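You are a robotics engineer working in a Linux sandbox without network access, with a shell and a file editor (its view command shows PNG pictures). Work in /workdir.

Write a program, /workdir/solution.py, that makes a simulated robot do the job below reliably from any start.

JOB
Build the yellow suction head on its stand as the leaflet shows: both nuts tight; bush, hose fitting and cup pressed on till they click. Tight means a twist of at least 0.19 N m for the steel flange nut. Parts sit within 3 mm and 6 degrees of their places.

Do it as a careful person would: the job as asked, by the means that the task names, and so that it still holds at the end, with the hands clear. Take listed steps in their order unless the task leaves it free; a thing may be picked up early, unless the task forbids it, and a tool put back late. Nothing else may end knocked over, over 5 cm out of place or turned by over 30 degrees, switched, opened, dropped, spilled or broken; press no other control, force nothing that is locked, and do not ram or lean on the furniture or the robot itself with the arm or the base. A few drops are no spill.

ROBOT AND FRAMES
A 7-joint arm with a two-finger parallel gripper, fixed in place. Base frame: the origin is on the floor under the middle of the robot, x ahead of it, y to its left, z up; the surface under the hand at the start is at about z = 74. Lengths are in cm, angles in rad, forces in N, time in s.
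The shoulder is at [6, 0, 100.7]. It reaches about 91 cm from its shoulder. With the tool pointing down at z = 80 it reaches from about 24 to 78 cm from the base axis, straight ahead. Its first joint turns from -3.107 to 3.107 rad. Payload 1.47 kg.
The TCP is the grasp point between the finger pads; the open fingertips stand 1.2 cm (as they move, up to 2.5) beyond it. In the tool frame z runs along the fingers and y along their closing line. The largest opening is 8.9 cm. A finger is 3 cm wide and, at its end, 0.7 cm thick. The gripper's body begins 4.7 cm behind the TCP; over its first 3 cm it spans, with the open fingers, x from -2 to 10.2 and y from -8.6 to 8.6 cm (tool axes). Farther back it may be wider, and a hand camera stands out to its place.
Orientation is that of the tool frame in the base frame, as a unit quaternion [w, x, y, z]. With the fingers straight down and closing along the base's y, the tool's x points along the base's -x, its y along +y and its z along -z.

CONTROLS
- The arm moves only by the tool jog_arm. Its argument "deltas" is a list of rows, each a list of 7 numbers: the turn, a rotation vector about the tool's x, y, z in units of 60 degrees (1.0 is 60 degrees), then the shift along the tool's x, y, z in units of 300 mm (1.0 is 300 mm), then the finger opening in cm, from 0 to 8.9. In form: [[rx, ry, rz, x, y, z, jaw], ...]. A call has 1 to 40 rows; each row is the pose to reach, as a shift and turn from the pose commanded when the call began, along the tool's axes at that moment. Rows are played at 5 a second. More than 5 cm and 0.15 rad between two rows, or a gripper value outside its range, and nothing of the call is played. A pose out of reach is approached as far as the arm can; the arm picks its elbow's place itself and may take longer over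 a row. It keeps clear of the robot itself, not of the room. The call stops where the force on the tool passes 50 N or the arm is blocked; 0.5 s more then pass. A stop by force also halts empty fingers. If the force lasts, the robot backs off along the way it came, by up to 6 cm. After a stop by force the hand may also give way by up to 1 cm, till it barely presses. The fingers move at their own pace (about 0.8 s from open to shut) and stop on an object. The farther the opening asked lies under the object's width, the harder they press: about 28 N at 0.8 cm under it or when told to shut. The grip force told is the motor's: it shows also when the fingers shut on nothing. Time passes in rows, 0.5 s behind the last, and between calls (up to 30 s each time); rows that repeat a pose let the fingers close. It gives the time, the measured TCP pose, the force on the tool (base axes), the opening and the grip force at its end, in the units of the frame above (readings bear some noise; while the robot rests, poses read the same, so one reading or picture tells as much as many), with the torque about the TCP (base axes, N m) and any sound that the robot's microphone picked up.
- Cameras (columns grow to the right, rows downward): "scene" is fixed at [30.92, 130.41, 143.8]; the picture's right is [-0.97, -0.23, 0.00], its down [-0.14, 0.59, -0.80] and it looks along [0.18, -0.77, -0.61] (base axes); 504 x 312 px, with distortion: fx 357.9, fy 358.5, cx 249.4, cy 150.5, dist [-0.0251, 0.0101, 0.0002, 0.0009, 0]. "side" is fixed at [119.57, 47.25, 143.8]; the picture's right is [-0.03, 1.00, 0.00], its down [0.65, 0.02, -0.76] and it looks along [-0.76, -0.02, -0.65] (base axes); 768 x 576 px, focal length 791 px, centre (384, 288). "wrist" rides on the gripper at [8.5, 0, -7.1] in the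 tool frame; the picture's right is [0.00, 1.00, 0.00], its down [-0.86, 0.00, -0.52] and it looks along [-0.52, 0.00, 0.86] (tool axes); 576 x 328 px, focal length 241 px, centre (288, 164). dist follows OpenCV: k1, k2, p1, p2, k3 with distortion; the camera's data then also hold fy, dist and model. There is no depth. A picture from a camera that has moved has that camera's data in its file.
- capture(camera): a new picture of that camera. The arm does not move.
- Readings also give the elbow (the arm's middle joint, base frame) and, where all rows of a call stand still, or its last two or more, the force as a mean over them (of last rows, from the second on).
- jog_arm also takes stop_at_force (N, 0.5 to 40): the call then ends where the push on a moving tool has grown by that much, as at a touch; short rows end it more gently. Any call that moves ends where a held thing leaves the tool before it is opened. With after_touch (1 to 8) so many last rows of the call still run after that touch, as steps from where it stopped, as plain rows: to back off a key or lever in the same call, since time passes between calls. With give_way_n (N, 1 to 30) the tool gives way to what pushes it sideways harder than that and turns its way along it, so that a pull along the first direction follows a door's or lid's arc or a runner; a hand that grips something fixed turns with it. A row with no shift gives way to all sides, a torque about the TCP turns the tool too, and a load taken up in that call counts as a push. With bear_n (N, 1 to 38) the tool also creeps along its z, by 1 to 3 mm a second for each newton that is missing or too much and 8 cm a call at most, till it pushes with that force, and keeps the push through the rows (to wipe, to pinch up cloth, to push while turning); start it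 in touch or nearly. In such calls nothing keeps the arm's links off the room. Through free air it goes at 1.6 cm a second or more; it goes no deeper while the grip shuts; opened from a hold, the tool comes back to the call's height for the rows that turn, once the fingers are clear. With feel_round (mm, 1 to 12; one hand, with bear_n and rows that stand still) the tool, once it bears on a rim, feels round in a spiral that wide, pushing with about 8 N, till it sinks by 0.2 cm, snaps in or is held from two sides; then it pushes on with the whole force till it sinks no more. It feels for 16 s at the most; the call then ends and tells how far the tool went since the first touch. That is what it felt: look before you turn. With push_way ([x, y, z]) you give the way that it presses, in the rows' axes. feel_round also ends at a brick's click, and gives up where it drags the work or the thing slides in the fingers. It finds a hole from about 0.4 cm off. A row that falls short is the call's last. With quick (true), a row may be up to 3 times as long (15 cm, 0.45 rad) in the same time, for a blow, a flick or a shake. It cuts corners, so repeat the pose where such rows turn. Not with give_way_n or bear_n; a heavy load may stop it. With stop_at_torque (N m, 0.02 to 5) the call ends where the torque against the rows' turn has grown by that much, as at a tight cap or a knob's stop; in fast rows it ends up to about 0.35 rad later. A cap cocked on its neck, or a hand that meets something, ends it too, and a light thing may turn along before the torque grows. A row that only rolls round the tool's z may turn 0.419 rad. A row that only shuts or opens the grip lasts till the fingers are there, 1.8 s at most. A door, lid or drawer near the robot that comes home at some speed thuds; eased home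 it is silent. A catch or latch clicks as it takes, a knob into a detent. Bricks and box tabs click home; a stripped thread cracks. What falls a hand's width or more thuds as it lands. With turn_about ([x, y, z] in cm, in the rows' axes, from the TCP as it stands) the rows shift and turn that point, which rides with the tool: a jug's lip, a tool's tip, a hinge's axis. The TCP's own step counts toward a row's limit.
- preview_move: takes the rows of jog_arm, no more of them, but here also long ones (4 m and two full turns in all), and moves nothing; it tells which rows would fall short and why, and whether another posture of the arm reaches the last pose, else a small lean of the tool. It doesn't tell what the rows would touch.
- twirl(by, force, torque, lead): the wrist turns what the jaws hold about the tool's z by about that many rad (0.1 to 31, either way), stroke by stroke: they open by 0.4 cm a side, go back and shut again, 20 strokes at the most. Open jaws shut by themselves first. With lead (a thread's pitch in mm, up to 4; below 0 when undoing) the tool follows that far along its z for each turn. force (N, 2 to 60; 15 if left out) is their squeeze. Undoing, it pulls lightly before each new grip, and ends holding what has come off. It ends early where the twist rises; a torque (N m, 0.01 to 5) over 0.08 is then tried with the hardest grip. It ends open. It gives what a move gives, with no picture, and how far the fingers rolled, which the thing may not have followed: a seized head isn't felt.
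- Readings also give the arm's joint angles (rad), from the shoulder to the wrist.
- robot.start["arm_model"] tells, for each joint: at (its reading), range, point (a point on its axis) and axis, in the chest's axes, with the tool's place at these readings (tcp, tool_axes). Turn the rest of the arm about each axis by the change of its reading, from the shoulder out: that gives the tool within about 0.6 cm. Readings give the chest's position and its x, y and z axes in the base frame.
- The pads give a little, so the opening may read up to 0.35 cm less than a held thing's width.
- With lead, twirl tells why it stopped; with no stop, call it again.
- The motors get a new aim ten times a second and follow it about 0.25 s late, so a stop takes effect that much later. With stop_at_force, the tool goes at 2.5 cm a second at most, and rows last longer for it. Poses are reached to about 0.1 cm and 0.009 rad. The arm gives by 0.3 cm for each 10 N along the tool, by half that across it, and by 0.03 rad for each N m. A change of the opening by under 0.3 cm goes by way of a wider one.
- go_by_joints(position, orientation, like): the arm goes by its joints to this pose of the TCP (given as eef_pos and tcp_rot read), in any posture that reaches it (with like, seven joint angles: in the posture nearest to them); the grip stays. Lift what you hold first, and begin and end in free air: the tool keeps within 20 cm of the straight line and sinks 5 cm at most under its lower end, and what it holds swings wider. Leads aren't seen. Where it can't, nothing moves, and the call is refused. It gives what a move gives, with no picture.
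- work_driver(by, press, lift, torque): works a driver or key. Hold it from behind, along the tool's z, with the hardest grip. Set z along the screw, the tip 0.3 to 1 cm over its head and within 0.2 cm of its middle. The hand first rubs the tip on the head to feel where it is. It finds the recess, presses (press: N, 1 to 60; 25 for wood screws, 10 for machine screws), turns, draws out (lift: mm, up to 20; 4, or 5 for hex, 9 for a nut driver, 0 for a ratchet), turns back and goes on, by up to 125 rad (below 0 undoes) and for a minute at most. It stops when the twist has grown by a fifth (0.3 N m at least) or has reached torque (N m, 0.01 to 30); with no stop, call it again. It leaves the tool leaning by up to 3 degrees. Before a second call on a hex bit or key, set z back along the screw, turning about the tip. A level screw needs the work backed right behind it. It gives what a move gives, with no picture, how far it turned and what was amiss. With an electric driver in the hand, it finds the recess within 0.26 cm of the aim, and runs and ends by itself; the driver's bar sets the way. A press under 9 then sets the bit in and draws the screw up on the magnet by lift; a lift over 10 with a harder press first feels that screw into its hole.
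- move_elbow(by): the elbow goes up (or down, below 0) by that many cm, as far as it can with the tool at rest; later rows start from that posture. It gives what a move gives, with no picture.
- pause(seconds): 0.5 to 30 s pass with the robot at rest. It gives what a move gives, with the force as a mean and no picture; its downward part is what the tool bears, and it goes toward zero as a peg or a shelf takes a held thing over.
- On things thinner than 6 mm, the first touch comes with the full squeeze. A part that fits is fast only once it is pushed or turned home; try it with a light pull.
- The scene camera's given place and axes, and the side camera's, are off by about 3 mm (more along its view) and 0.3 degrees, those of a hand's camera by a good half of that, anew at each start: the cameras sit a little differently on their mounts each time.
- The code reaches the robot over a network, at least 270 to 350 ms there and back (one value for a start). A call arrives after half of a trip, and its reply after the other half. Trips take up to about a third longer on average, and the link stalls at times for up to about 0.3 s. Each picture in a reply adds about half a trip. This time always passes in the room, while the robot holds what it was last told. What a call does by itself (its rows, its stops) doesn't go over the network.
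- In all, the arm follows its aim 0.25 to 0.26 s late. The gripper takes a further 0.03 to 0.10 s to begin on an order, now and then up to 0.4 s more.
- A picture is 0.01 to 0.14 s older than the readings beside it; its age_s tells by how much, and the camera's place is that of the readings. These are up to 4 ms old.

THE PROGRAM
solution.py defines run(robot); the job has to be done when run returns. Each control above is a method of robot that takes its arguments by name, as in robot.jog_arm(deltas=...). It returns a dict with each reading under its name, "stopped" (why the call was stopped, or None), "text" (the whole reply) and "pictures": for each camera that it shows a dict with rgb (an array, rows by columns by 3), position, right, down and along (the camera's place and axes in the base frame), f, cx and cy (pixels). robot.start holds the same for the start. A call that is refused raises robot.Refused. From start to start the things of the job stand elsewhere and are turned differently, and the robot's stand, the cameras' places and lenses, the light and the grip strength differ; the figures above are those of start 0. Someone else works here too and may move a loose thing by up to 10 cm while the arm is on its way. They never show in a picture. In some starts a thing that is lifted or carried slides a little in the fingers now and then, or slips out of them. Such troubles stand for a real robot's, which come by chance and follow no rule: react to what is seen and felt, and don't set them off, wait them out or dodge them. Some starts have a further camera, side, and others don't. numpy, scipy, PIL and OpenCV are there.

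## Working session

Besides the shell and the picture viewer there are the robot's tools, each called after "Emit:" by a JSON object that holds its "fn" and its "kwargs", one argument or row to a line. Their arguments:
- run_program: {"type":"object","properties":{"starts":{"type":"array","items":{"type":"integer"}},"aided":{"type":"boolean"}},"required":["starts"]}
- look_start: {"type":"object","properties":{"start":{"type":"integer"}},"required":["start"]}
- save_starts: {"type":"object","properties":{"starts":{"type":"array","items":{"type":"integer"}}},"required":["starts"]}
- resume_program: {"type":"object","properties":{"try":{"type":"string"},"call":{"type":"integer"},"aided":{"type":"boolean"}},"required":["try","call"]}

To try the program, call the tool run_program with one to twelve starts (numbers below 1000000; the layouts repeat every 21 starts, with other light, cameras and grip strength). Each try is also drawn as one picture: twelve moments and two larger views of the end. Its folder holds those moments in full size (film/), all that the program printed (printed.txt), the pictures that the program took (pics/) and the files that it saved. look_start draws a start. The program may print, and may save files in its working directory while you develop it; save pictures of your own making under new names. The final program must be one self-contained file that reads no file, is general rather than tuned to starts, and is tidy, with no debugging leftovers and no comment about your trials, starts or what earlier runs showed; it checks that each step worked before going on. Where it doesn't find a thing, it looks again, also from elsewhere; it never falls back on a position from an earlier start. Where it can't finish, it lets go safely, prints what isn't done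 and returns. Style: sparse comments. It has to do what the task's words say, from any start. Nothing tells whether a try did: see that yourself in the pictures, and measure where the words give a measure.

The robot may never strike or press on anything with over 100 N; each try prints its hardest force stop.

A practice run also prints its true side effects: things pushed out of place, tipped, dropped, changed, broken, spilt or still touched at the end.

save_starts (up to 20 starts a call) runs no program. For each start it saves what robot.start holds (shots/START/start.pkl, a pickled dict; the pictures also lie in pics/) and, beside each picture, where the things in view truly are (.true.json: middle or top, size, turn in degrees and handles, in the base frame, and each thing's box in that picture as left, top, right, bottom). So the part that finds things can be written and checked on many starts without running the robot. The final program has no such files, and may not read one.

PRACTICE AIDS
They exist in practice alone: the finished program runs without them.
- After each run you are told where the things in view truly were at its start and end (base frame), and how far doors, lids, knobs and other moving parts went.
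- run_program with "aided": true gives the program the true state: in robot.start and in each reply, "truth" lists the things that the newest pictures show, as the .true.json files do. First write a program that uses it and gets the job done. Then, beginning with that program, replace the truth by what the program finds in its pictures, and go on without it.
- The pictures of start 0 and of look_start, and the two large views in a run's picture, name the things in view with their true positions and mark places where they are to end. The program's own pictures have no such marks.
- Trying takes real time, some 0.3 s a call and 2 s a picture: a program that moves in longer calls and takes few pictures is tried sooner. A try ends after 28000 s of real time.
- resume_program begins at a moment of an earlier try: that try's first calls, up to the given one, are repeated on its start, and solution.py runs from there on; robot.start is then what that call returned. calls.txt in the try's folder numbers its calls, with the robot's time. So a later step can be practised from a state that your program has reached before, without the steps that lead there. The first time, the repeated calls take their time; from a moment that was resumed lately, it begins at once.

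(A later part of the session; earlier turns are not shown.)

Emit:
{"fn": "run_program", "kwargs": {
  "starts": [15],
  "aided": true
}}

```text
start 15: the program ran to its end; ended at 385 s after 123 calls; force stops 1, the hardest at 50 N; side effects: none; picture: runs/009_start15/film.png
truly, at the start (base frame, cm): flange disc middle [54.1, -2.5, 75.2], turned -35.0 degrees; suction arm middle [32.4, 25.8, 76.1], turned 45.0 degrees; cup stem middle [61.7, 10.2, 76.9], turned 163.0 degrees; steel flange nut middle [31.2, 15.4, 75.5], turned -131.0 degrees; steel flange nut middle [60.0, 17.7, 74.7], turned 46.0 degrees; guide bush middle [46.8, 2.3, 75.8], turned -45.0 degrees; hose fitting middle [55.4, 19.8, 75.4], turned -137.0 degrees; suction cup middle [42.6, 6.5, 75.9], turned -45.0 degrees; flange stand middle [45.9, 15.9, 78.7], turned -45.0 degrees; suction head board middle [45.2, 13.5, 75.5], turned -45.0 degrees; grey spacer middle [67.4, 22.7, 74.8], turned -45.0 degrees; riser block middle [61.0, -10.2, 75.4], turned -43.0 degrees; suction head leaflet middle [15.5, 41.6, 85.1], turned -46.0 degrees
truly, at the end (base frame, cm): flange disc middle [42.6, 19.1, 80.2], turned -45.0 degrees; suction arm middle [46.0, 15.8, 81.1], turned -45.0 degrees; cup stem middle [61.7, 10.2, 76.9], turned 163.0 degrees; steel flange nut middle [31.2, 15.4, 75.5], turned -131.0 degrees; steel flange nut middle [40.9, 17.3, 82.3], turned 26.0 degrees; guide bush middle [46.8, 2.3, 75.8], turned -45.0 degrees; hose fitting middle [55.4, 19.8, 75.4], turned -137.0 degrees; suction cup middle [42.6, 6.5, 75.9], turned -45.0 degrees; flange stand middle [45.9, 15.9, 78.7], turned -45.0 degrees; suction head board middle [45.3, 13.5, 75.5], turned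 -45.0 degrees; grey spacer middle [67.4, 22.7, 74.8], turned -45.0 degrees; grey spacer middle [71.6, 26.9, 74.8], turned -45.0 degrees; metal card middle [72.6, 22.0, 74.3], turned -45.0 degrees; metal card middle [72.7, 21.9, 74.0], turned -45.0 degrees; engraved slate coaster middle [44.5, 53.6, 74.3], turned -34.0 degrees; bubble wrap sleeve middle [44.7, 54.1, 74.0]
 arm', 'centre': [46.1, 15.8, 81.1], 'size': [16.8, 7.4, 1.0], 'yaw': -45.0, 'tilt': 1, 'foot_top_z': [80.5, 81.7]}]
gripped: t184.9 at[13.28 11.2   2.18] tip-0.35 F[-0.19  0.11  0.18] T[0.01, 0.04, 0.02] w2.3 g27.4 stops so far: 1, the hardest at 50 N
over: t196.7 at[ 0.06 -2.59 11.08] tip8.55 F[-0.3 -0.7 -1.2] T[0.02, 0.01, 0.0] w2.3 g27.8 stops so far: 1, the hardest at 50 N
down: t199.9 at[-0.04 -2.53 10.37] tip7.84 F[-0.1  0.7 -0.1] T[0.01, -0.03, -0.01] w2.3 g27.7 stops so far: 1, the hardest at 50 N | stopped in row 8: the force on the tool changed by as much as was asked; the commanded pose now lies on the row's line, as far along as the tool got
want [ 0.   -2.51 10.77] [ 0.   -2.51  9.77]
twirl: t260.3 at[-0.07 -2.52 10.04] tip7.58 F[ 0.1  -0.19  0.13] T[0.01, 0.01, -0.01] w3.51 g0.0 stops so far: 1, the hardest at 50 N | fingers rolled: 18.675 | strokes: 7
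twirl: t328.9 at[-0.12 -2.53  9.73] tip7.27 F[ 0.02  0.01 -0.19] T[-0.01, 0.04, -0.03] w3.51 g0.1 stops so far: 1, the hardest at 50 N | fingers rolled: 18.85 | strokes: 7
twirl: t349.3 at[-0.09 -2.53  9.71] tip7.25 F[-0.09  0.22 -0.1 ] T[-0.01, -0.01, -0.01] w3.51 g0.1 stops so far: 1, the hardest at 50 N | fingers rolled: 0.192 | strokes: 2 | stopped: the twist at the wrist rose to the torque asked for
[{'name': 'steel flange nut', 'centre': [31.2, 15.4, 75.5], 'size': [2.4, 2.3, 1.4], 'yaw': -131.0, 'tilt': 0, 'foot_top_z': [74.8, 76.2]}, {'name': 'steel flange nut', 'centre': [40.9, 17.3, 82.3], 'size': [2.4, 2.3, 1.4], 'yaw': 26.0, 'tilt': 0, 'foot_top_z': [81.6, 83.0]}]
gripped: t368.5 at[  3.82 -10.72   3.34] tip0.82 F[ 0.04  0.07 -0.03] T[-0.01, 0.01, 0.02] w1.2 g0.1 stops so far: 1, the hardest at 50 N
over: t376.4 at[-0.01  2.47 11.09] tip8.57 F[-0.3  1.3  0.1] T[-0.04, -0.01, 0.03] w1.2 g0.1 stops so far: 1, the hardest at 50 N
down: t379.9 at[ 0.06  2.52 10.23] tip7.71 F[ 0.  -0.3 -0.1] T[-0.04, -0.02, -0.01] w1.2 g0.1 stops so far: 1, the hardest at 50 N
want [-0.    2.47 10.76] [-0.    2.47  9.76]
twirl: t382.9 at[ 0.02  2.54 10.36] tip7.90 F[ 0.37 -0.15  1.36] T[0.02, 0.0, 0.02] w0.0 g21.9 stops so far: 1, the hardest at 50 N | fingers rolled: 0.0 | strokes: 0 | stopped: the jaws are shut, and hold nothing
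[{'name': 'steel flange nut', 'centre': [31.2, 15.4, 75.5], 'size': [2.4, 2.3, 1.4], 'yaw': -131.0, 'tilt': 0, 'foot_top_z': [74.8, 76.2]}, {'name': 'steel flange nut', 'centre': [40.9, 17.3, 82.3], 'size': [2.4, 2.3, 1.4], 'yaw': 26.0, 'tilt': 0, 'foot_top_z': [81.6, 83.0]}]
```

```bash
cd /workdir; cat runs/009_start15/printed.txt | cut -c1-420
```

```text
[42.76 19.05 74.66] [ 0.08 -0.03  0.14  0.   -0.   -0.  ] [('hose fitting', array([55.41, 19.7 , 75.3 ])), ('guide bush', array([46.87,  2.21, 75.65])), ('nut', array([60.08, 17.61, 74.57])), ('suction cup', array([42.7 ,  6.48, 75.73])), ('cup stem', array([61.71, 10.16, 76.86])), ('nut', array([37.92,  8.77, 75.74]))]
base touch: t84.6 at[9.1  0.1  3.89] tip1.36 F[ 0.  -0.4  0.6] T[0.02, 0.02, 0.0] w2.06 g0.1 stops so far: 1, the hardest at 50 N | stopped in row 19: the force on the tool changed by as much as was asked; the commanded pose now lies on the row's line, as far along as the tool got
at: t103.2 at[23.28 -7.16  2.22] tip0.97 F[ 0.4 -0.6 -1.1] T[0.01, -0.01, -0.02] w8.84 g0.1 stops so far: 1, the hardest at 50 N
gripped: t105.5 at[23.29 -7.17  2.23] tip0.29 F[0.06 0.06 0.34] T[-0.02, -0.03, 0.0] w6.75 g23.9 stops so far: 1, the hardest at 50 N
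off [-0.01  0.    1.32]
lifted: t107.8 at[23.29 -7.17  5.26] tip3.32 F[-0.4  0.4 -1.1] T[0.01, 0.0, -0.01] w6.75 g23.8 stops so far: 1, the hardest at 50 N
over: t119.2 at[ 0.01 -0.07 10.41] tip8.47 F[ 1.2  0.1 -0.5] T[0.0, 0.0, -0.04] w6.75 g24.6 stops so far: 1, the hardest at 50 N
[{'name': 'flange disc', 'centre': [42.6, 19.0, 83.4], 'size': [6.8, 6.8, 0.8], 'yaw': -45.0, 'tilt': 0, 'foot_top_z': [82.9, 83.8]}, {'name': 'suction arm', 'centre': [32.4, 25.8, 76.1], 'size': [16.8, 7.4, 1.0], 'yaw': 45.0, 'tilt': 0, 'foot_top_z': [75.6, 76.6]}]
down: t125.4 at[-0.03 -0.02  7.23] tip5.29 F[-1.   1.5  1.4] T[-0.03, -0.01, 0.01] w6.75 g23.4 stops so far: 1, the hardest at 50 N | stopped in row 24: the force on the tool changed by as much as was asked; the commanded pose now lies on the row's line, as far along as the tool got
want [0.01 0.   7.22]
[{'name': 'flange disc', 'centre': [42.7, 19.1, 80.2], 'size': [6.8, 6.8, 0.8], 'yaw': -45.0, 'tilt': 0, 'foot_top_z': [79.8, 80.6]}, {'name': 'suction arm', 'centre': [32.4, 25.8, 76.1], 'size': [16.8, 7.4, 1.0], 'yaw': 45.0, 'tilt': 0, 'foot_top_z': [75.6, 76.6]}]
at: t140.2 at[-12.02  -7.23   2.71] tip1.47 F[-0.6 -0.9 -0.1] T[0.03, 0.0, 0.0] w8.87 g0.2 stops so far: 1, the hardest at 50 N
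gripped: t142.5 at[-12.01  -7.21   2.72] tip0.96 F[ 0.03 -0.06  0.29] T[0.01, 0.0, -0.04] w7.4 g25.8 stops so far: 1, the hardest at 50 N
off [0.   0.   0.87]
lifted: t144.8 at[-12.07  -7.22   5.8 ] tip4.04 F[ 0.4  1.6 -0.3] T[-0.03, 0.0, 0.02] w7.4 g25.6 stops so far: 1, the hardest at 50 N
over: t157.0 at[-0.03 -0.02 10.05] tip8.29 F[-0.1 -0.7  0.5] T[0.03, 0.01, -0.02] w7.4 g25.6 stops so far: 1, the hardest at 50 N
[{'name': 'flange disc', 'centre': [42.7, 19.1, 80.2], 'size': [6.8, 6.8, 0.8], 'yaw': -45.0, 'tilt': 0, 'foot_top_z': [79.8, 80.6]}, {'name': 'suction arm', 'centre': [46.1, 15.7, 83.5], 'size': [16.8, 7.4, 1.0], 'yaw': -45.0, 'tilt': 1, 'foot_top_z': [82.9, 84.1]}]
down: t162.3 at[-0.03  0.02  7.71] tip5.95 F[-0.6  0.3  0.1] T[0.01, -0.04, -0.05] w7.4 g25.8 stops so far: 1, the hardest at 50 N | stopped in row 18: the force on the tool changed by as much as was asked; the commanded pose now lies on the row's line, as far along as the tool got
want [-0.   -0.    7.77]
[{'name': 'flange disc', 'centre': [42.7, 19.1, 80.2], 'size': [6.8, 6.8, 0.8], 'yaw': -45.0, 'tilt': 0, 'foot_top_z': [79.8, 80.6]}, {'name': 'suction arm', 'centre': [46.1, 15.8, 81.1], 'size': [16.8, 7.4, 1.0], 'yaw': -45.0, 'tilt': 1, 'foot_top_z': [80.5, 81.7]}]
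gripped: t184.9 at[13.28 11.2   2.18] tip-0.35 F[-0.19  0.11  0.18] T[0.01, 0.04, 0.02] w2.3 g27.4 stops so far: 1, the hardest at 50 N
over: t196.7 at[ 0.06 -2.59 11.08] tip8.55 F[-0.3 -0.7 -1.2] T[0.02, 0.01, 0.0] w2.3 g27.8 stops so far: 1, the hardest at 50 N
down: t199.9 at[-0.04 -2.53 10.37] tip7.84 F[-0.1  0.7 -0.1] T[0.01, -0.03, -0.01] w2.3 g27.7 stops so far: 1, the hardest at 50 N | stopped in row 8: the force on the tool changed by as much as was asked; the commanded pose now lies on the row's line, as far along as the tool got
want [ 0.   -2.51 10.77] [ 0.   -2.51  9.77]
twirl: t260.3 at[-0.07 -2.52 10.04] tip7.58 F[ 0.1  -0.19  0.13] T[0.01, 0.01, -0.01] w3.51 g0.0 stops so far: 1, the hardest at 50 N | fingers rolled: 18.675 | strokes: 7
twirl: t328.9 at[-0.12 -2.53  9.73] tip7.27 F[ 0.02  0.01 -0.19] T[-0.01, 0.04, -0.03] w3.51 g0.1 stops so far: 1, the hardest at 50 N | fingers rolled: 18.85 | strokes: 7
twirl: t349.3 at[-0.09 -2.53  9.71] tip7.25 F[-0.09  0.22 -0.1 ] T[-0.01, -0.01, -0.01] w3.51 g0.1 stops so far: 1, the hardest at 50 N | fingers rolled: 0.192 | strokes: 2 | stopped: the twist at the wrist rose to the torque asked for
[{'name': 'steel flange nut', 'centre': [31.2, 15.4, 75.5], 'size': [2.4, 2.3, 1.4], 'yaw': -131.0, 'tilt': 0, 'foot_top_z': [74.8, 76.2]}, {'name': 'steel flange nut', 'centre': [40.9, 17.3, 82.3], 'size': [2.4, 2.3, 1.4], 'yaw': 26.0, 'tilt': 0, 'foot_top_z': [81.6, 83.0]}]
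gripped: t368.5 at[  3.82 -10.72   3.34] tip0.82 F[ 0.04  0.07 -0.03] T[-0.01, 0.01, 0.02] w1.2 g0.1 stops so far: 1, the hardest at 50 N
over: t376.4 at[-0.01  2.47 11.09] tip8.57 F[-0.3  1.3  0.1] T[-0.04, -0.01, 0.03] w1.2 g0.1 stops so far: 1, the hardest at 50 N
down: t379.9 at[ 0.06  2.52 10.23] tip7.71 F[ 0.  -0.3 -0.1] T[-0.04, -0.02, -0.01] w1.2 g0.1 stops so far: 1, the hardest at 50 N
want [-0.    2.47 10.76] [-0.    2.47  9.76]
twirl: t382.9 at[ 0.02  2.54 10.36] tip7.90 F[ 0.37 -0.15  1.36] T[0.02, 0.0, 0.02] w0.0 g21.9 stops so far: 1, the hardest at 50 N | fingers rolled: 0.0 | strokes: 0 | stopped: the jaws are shut, and hold nothing
[{'name': 'steel flange nut', 'centre': [31.2, 15.4, 75.5], 'size': [2.4, 2.3, 1.4], 'yaw': -131.0, 'tilt': 0, 'foot_top_z': [74.8, 76.2]}, {'name': 'steel flange nut', 'centre': [40.9, 17.3, 82.3], 'size': [2.4, 2.3, 1.4], 'yaw': 26.0, 'tilt': 0, 'foot_top_z': [81.6, 83.0]}]
```

```bash
cd /workdir; ls; ls src dev runs; wc -l src/*.py
```

```text
dev
mont.py
pics
runs
shots
solution.py
src
start0
tab.py
v
dev:
base.py
cal0.pkl
cal1.pkl
cal12.pkl
cal14.pkl
cal16.pkl
cal18.pkl
cal19.pkl
cal20.pkl
cal5.pkl
cal6.pkl
cal8.pkl
cal9.pkl
crop.py
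dims.py
ev1.py
ev2.py
layouts.json
pdims.py
t1.py
t2.py
t3.py
t4.py
t5.py
t6.py
vis.py

runs:
002_start1
004_start0
005_start3
006_start15
007_start12
007_start13
007_start4
007_start6
008_start0
008_start1
008_start12
008_start14
008_start16
008_start18
008_start19
008_start20
008_start5
008_start6
008_start8
008_start9
009_start15

src:
a_geom.py
b_view.py
c_find.py
d_hand.py
  155 src/a_geom.py
  134 src/b_view.py
  362 src/c_find.py
  118 src/d_hand.py
  769 total
```

```bash
cd /workdir; cat src/a_geom.py src/b_view.py
```

```text
"""Builds the yellow suction head on its stand. Lengths are in cm, forces in N."""
import cv2
import numpy as np
from scipy.optimize import least_squares
from scipy.spatial.transform import Rotation

UP = np.array([0.0, 0.0, 1.0])


class Trouble(Exception):
    pass


def unit(v):
    v = np.asarray(v, float)
    return v / np.maximum(np.linalg.norm(v, axis=-1, keepdims=True), 1e-9)


def turn(vector):
    return Rotation.from_rotvec(vector).as_matrix()


def turn_of(matrix):
    return Rotation.from_matrix(matrix).as_rotvec()


def yawed(angle):
    c, s = np.cos(angle), np.sin(angle)
    return np.array([[c, -s, 0], [s, c, 0], [0, 0, 1.0]])


def wrap(angle, period=2 * np.pi):
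    return (angle + period / 2) % period - period / 2


def heading(v):
    return np.arctan2(v[1], v[0])


def apart(a, b):
    return np.hypot(a[0] - b[0], a[1] - b[1])


def between(a, b):
    return np.arccos(np.clip(np.dot(a, b), -1, 1))


def tilted(yaw, tilt):
    """A frame whose z leans by tilt toward yaw."""
    return yawed(yaw) @ turn([0, tilt, 0])


def pointing(yaw, pitch=0.0):
    """Tool down, its camera toward yaw; a positive pitch lifts the camera."""
    return yawed(yaw) @ np.diag([1.0, -1.0, -1.0]) @ turn([0, pitch, 0])


def ring(radius, z=0.0, spacing=0.1):
    a = np.linspace(0, 2 * np.pi, max(12, int(2 * np.pi * radius / spacing)), endpoint=False)
    c, s = np.cos(a), np.sin(a)
    return np.c_[radius * c, radius * s, np.full(len(a), z)], np.c_[-s, c, 0 * a]


class Turned:
    """A round part, given by the (radius, z) outline of its half section."""

    def __init__(self, section, spacing=0.1):
        self.section = np.array(section, float)
        self.spacing = spacing
        self.radius = self.section[:, 0].max()
        self.low, self.high = self.section[:, 1].min(), self.section[:, 1].max()
        cells = np.round((self.section - [0, self.low]) * 100).astype(np.int32) + [0, 5]
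        solid = cv2.fillPoly(np.zeros(cells.max(0)[::-1] + 6, np.uint8), [cells], 1)
        self.solid = cv2.erode(solid, np.ones((3, 3), np.uint8)) > 0
        self.outlines = {}

    def contains(self, points):
        r = np.minimum(np.hypot(points[..., 0], points[..., 1]) * 100, self.solid.shape[1] - 1)
        z = np.clip((points[..., 2] - self.low) * 100 + 5.5, 0, self.solid.shape[0] - 1)
        return self.solid[z.astype(int), r.astype(int)]

    def outline_at(self, degrees):
        eye = tilted(0, np.radians(degrees))[:, 2]
        pieces = [ring(r, z, self.spacing) for r, z in self.section if r > 0]
        for (r0, z0), (r1, z1) in zip(self.section, self.section[1:]):
            if z1 - z0 < 0.15 or abs((r1 - r0) * eye[2]) >= (z1 - z0) * eye[0]:
                continue
            graze = np.arccos((r1 - r0) * eye[2] / ((z1 - z0) * eye[0]))
            count = max(2, int((z1 - z0) / self.spacing))
            share = (np.arange(count)[:, None] + 0.5) / count
            for a in (graze, -graze):
                p0, p1 = yawed(a) @ [r0, 0, z0], yawed(a) @ [r1, 0, z1]
                pieces.append((p0 + share * (p1 - p0), np.tile(unit(p1 - p0), (count, 1))))
        points, tangents = (np.vstack(x) for x in zip(*pieces))
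        rays = points[:, None] + np.arange(0.04, 2 * self.radius + 2, 0.04)[:, None] * eye
        seen = ~self.contains(rays).any(1)
        return points[seen], tangents[seen]

    def outline(self, eye):
        """The edge points and their tangents that show from eye, in the part's frame."""
        degrees = 3 * round(np.degrees(between(unit(eye), UP)) / 3)
        if degrees not in self.outlines:
            self.outlines[degrees] = self.outline_at(degrees)
        spin = yawed(heading(eye)).T
        return tuple(x @ spin for x in self.outlines[degrees])

    def drop(self, axis):
        """How far the lowest point lies under the origin."""
        return np.max(self.section[:, 0] * np.hypot(*axis[:2]) - self.section[:, 1] * axis[2])


class Plate:
    """A flat part whose top is at z = 0: the hull of some circles, with holes."""

    def __init__(self, circles, thickness, holes=(), spacing=0.25):
        self.spacing, self.thickness = spacing, thickness
        cloud = np.vstack([ring(r, 0, 0.02)[0][:, :2] + (x, y) for x, y, r in circles])
        hull = cloud[cv2.convexHull(cloud.astype(np.float32), returnPoints=False)[:, 0]]
        hull = np.vstack([hull, hull[:1]])
        way = np.r_[0, np.cumsum(np.linalg.norm(np.diff(hull, axis=0), axis=1))]
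        at = np.arange(0, way[-1], spacing)
        self.rim = np.c_[np.interp(at, way, hull[:, 0]), np.interp(at, way, hull[:, 1]), 0 * at]
        self.along = unit(np.roll(self.rim, -1, 0) - np.roll(self.rim, 1, 0))
        self.holes = [(ring(r)[0] + (x, y, 0), ring(r)[1]) for x, y, r in holes]

    def outline(self, eye):
        facing = np.sum((eye - self.rim) * np.cross(self.along, UP), axis=1) > 0
        pieces = [(self.rim - np.outer(facing * self.thickness, UP), self.along), *self.holes]
        return tuple(np.vstack(x) for x in zip(*pieces))


def oblong(x0, x1, y0, y1, radius):
    return [(x, y, radius) for x in (x0 + radius, x1 - radius) for y in (y0 + radius, y1 - radius)]


def fingertip(opening):
    """How far the fingertips stand beyond the TCP."""
    return np.sqrt(5.47 ** 2 - (opening / 2 - 0.9) ** 2) - 2.94


def finger_boxes(opening):
    y, z = opening / 2, fingertip(opening)
    one = [((-1.5, 1.5), (y, y + 0.7), (z - 3.8, z)),
           ((-1.0, 1.0), (y + 0.4, y + 1.35), (z - 4.0, z - 0.6)),
           ((-1.5, 1.5), (y - 0.1, y + 2.0), (z - 5.4, z - 3.7)),
           ((-1.5, 1.5), (y + 0.5, y + 3.3), (z - 7.0, z - 4.9)),
           ((-0.7, 0.7), (y + 2.0, y + 4.6), (z - 8.5, z - 5.8))]
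    return one + [(xs, (-ys[1], -ys[0]), zs) for xs, ys, zs in one]


def box_points(box, spacing):
    axes = [np.linspace(a, b, int((b - a) / spacing) + 2) for a, b in box]
    return np.stack(np.meshgrid(*axes), -1).reshape(-1, 3)


LENS_AT = np.array([8.5, 0.0, -7.1])
LENS_AXES = np.array([[0, 1, 0], [-0.8558, 0, -0.5174], [-0.5174, 0, 0.8558]]).T


class View:
    """A picture of the hand camera. mount corrects the camera's place and turn."""

    def __init__(self, picture, opening, mount):
        self.given = (np.array(picture["position"], float),
                      np.array([picture[k] for k in ("right", "down", "along")], float).T)
        self.f = picture["f"]
        self.middle = np.array([picture["cx"], picture["cy"]]) - 0.5
        self.remount(mount)
        self.rgb = np.asarray(picture["rgb"], np.float32)
        self.free = np.ones(self.rgb.shape[:2], np.uint8)
        for box in finger_boxes(opening):
            seen = (box_points(box, 9) - LENS_AT) @ LENS_AXES
            corners = np.round(self.middle + self.f * seen[:, :2] / seen[:, 2:]).astype(np.int32)
            cv2.fillConvexPoly(self.free, cv2.convexHull(corners), 0)
        self.free = cv2.erode(self.free, np.ones((11, 11), np.uint8), borderValue=0)
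        pixels = self.rgb[self.free > 0][::7]
        level = np.percentile(pixels.mean(1), 75)
        bright = pixels[pixels.mean(1) >= level]
        self.white = np.maximum(np.median(bright[bright[:, 2] >= np.median(bright[:, 2])], axis=0), 60)
        smooth = cv2.GaussianBlur(self.rgb * (200 / max(level, 60)), (0, 0), 0.6)
        self.gx = cv2.Scharr(smooth, -1, 1, 0, scale=1 / 32)
        self.gy = cv2.Scharr(smooth, -1, 0, 1, scale=1 / 32)
        xx, yy, xy = (self.gx ** 2).mean(2), (self.gy ** 2).mean(2), (self.gx * self.gy).mean(2)
        norm = self.free / (xx + yy + 0.4 * cv2.GaussianBlur(xx + yy, (0, 0), 1.5) + 4.0 ** 2)
        self.edges = np.dstack([(xx - yy) * norm, 2 * xy * norm]).astype(np.float32)

    def remount(self, mount):
        place, axes = self.given
        self.eye, self.axes = place + axes @ mount[:3], axes @ turn(mount[3:6])

    def project(self, points):
        seen = (points - self.eye) @ self.axes
        return self.middle + self.f * seen[..., :2] / np.maximum(seen[..., 2:], 0.5)

    def read(self, image, pixels):
        pixels = np.asarray(pixels, np.float32)
        flat = pixels.reshape(-1, pixels.shape[-2] if pixels.ndim > 1 else 1, 2)
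        values = cv2.remap(image, flat, None, cv2.INTER_LINEAR)
        return values.reshape(pixels.shape[:-1] + image.shape[2:])

    def shows(self, points):
        return self.read(self.free, self.project(points)) > 0

    def trace(self, shape, axes, origin):
        """A shape's outline: its own points, their pixels, normals and lengths in pixels."""
        points, tangents = shape.outline(np.linalg.solve(axes, self.eye - origin))
        pixels = self.project(points @ axes.T + origin)
        step = self.project((points + 0.01 * tangents) @ axes.T + origin) - pixels
        return points, pixels, unit(step[:, ::-1] * [1, -1]), 10 * np.hypot(*step.T)

    def nearest_edges(self, pixels, normals, reach):
        """Along each normal: the offset of the best edge, its weight and its bright side."""
        steps = np.arange(-reach - 0.5, reach + 0.6, 0.5)
        probes = pixels[:, None] + steps[:, None] * normals[:, None]
        gx, gy = self.read(self.gx, probes), self.read(self.gy, probes)
        nx, ny = normals.T[:, :, None, None]
        across, along = gx * nx + gy * ny, gx * ny - gy * nx
        size = np.sqrt((across ** 2).mean(2))
        peak = (size[:, 1:-1] >= size[:, :-2]) & (size[:, 1:-1] > size[:, 2:])
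        merit = peak * np.sqrt(size[:, 1:-1]) * np.exp(-0.7 * (steps[1:-1] / reach) ** 2)
        rows, best = np.arange(len(pixels)), merit.argmax(1) + 1
        a, b, c = (size[rows, best + k] for k in (-1, 0, 1))
        offset = steps[best] + np.clip(0.25 * (a - c) / np.minimum(a - 2 * b + c, -1e-6), -0.5, 0.5)
        weight = b ** 2 / (b ** 2 + 4 * (along[rows, best] ** 2).mean(1) + 8.0 ** 2)
        weight *= peak.any(1) * self.read(self.free, pixels)
        return offset, weight, np.sign(across[rows, best].sum(1))


def doubled(normals):
    nx, ny = normals.T
    return np.c_[nx * nx - ny * ny, 2 * nx * ny]


def support(views, bodies):
    """The share of the bodies' outlines that lies on edges in the pictures."""
    found = total = 1e-6
    for view in views:
        for body in bodies:
            _, pixels, normals, lengths = view.trace(*body)
            found += lengths @ np.sum(view.read(view.edges, pixels) * doubled(normals), axis=1)
            total += lengths @ view.read(view.free, pixels)
    return found / total


def refine(views, build, start, spread, reaches=(3, 2, 1.5, 1.5), remount=False):
    """Moves the bodies of build(x) onto the edges; with remount, x ends with the camera's mount."""
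    x, spread = np.array(start, float), np.array(spread, float)
    for reach in reaches:
        terms = []
        for view in views:
            if remount:
                view.remount(x[-6:])
            for index, body in enumerate(build(x)):
                points, pixels, normals, _ = view.trace(*body)
                offset, weight, bright = view.nearest_edges(pixels, normals, reach)
                good = weight > 0.1
                terms.append((view, index, points[good], normals[good],
                              (np.sum(pixels * normals, axis=1) + offset)[good],
                              weight[good], bright[good]))
        weights = np.concatenate([t[5] for t in terms])
        bright = np.concatenate([t[6] for t in terms])

        def misfit(values):
            bodies = build(values)
            if remount:
                for each in views:
                    each.remount(values[-6:])
            return np.concatenate([
                np.sum(v.project(p @ bodies[i][1].T + bodies[i][2]) * n, axis=1) - aim
                for v, i, p, n, aim, _, _ in terms])

        errors = misfit(x)
        # The last column is the bloom that shifts every edge toward its dark side.
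        slopes = np.column_stack([(misfit(x + d) - errors) * 100 for d in np.diag(spread / 100)]
                                 + [0.3 * bright])
        prior = np.r_[(x - start) / spread, 0]
        step = np.zeros(len(prior))
        for _ in range(6):
            w = weights / (1 + ((errors + slopes @ step) / (0.3 * reach)) ** 2) ** 2
            step = -np.linalg.solve(slopes.T @ (slopes * w[:, None]) + np.eye(len(step)),
                                    slopes.T @ (w * errors) + prior)
        x = x + step[:-1] * spread
    if remount:
        for view in views:
            view.remount(x[-6:])
    refine.last = (np.sqrt(np.sum(w * (errors + slopes @ step) ** 2) / w.sum()), step[-1] * 0.3)
    return x
```

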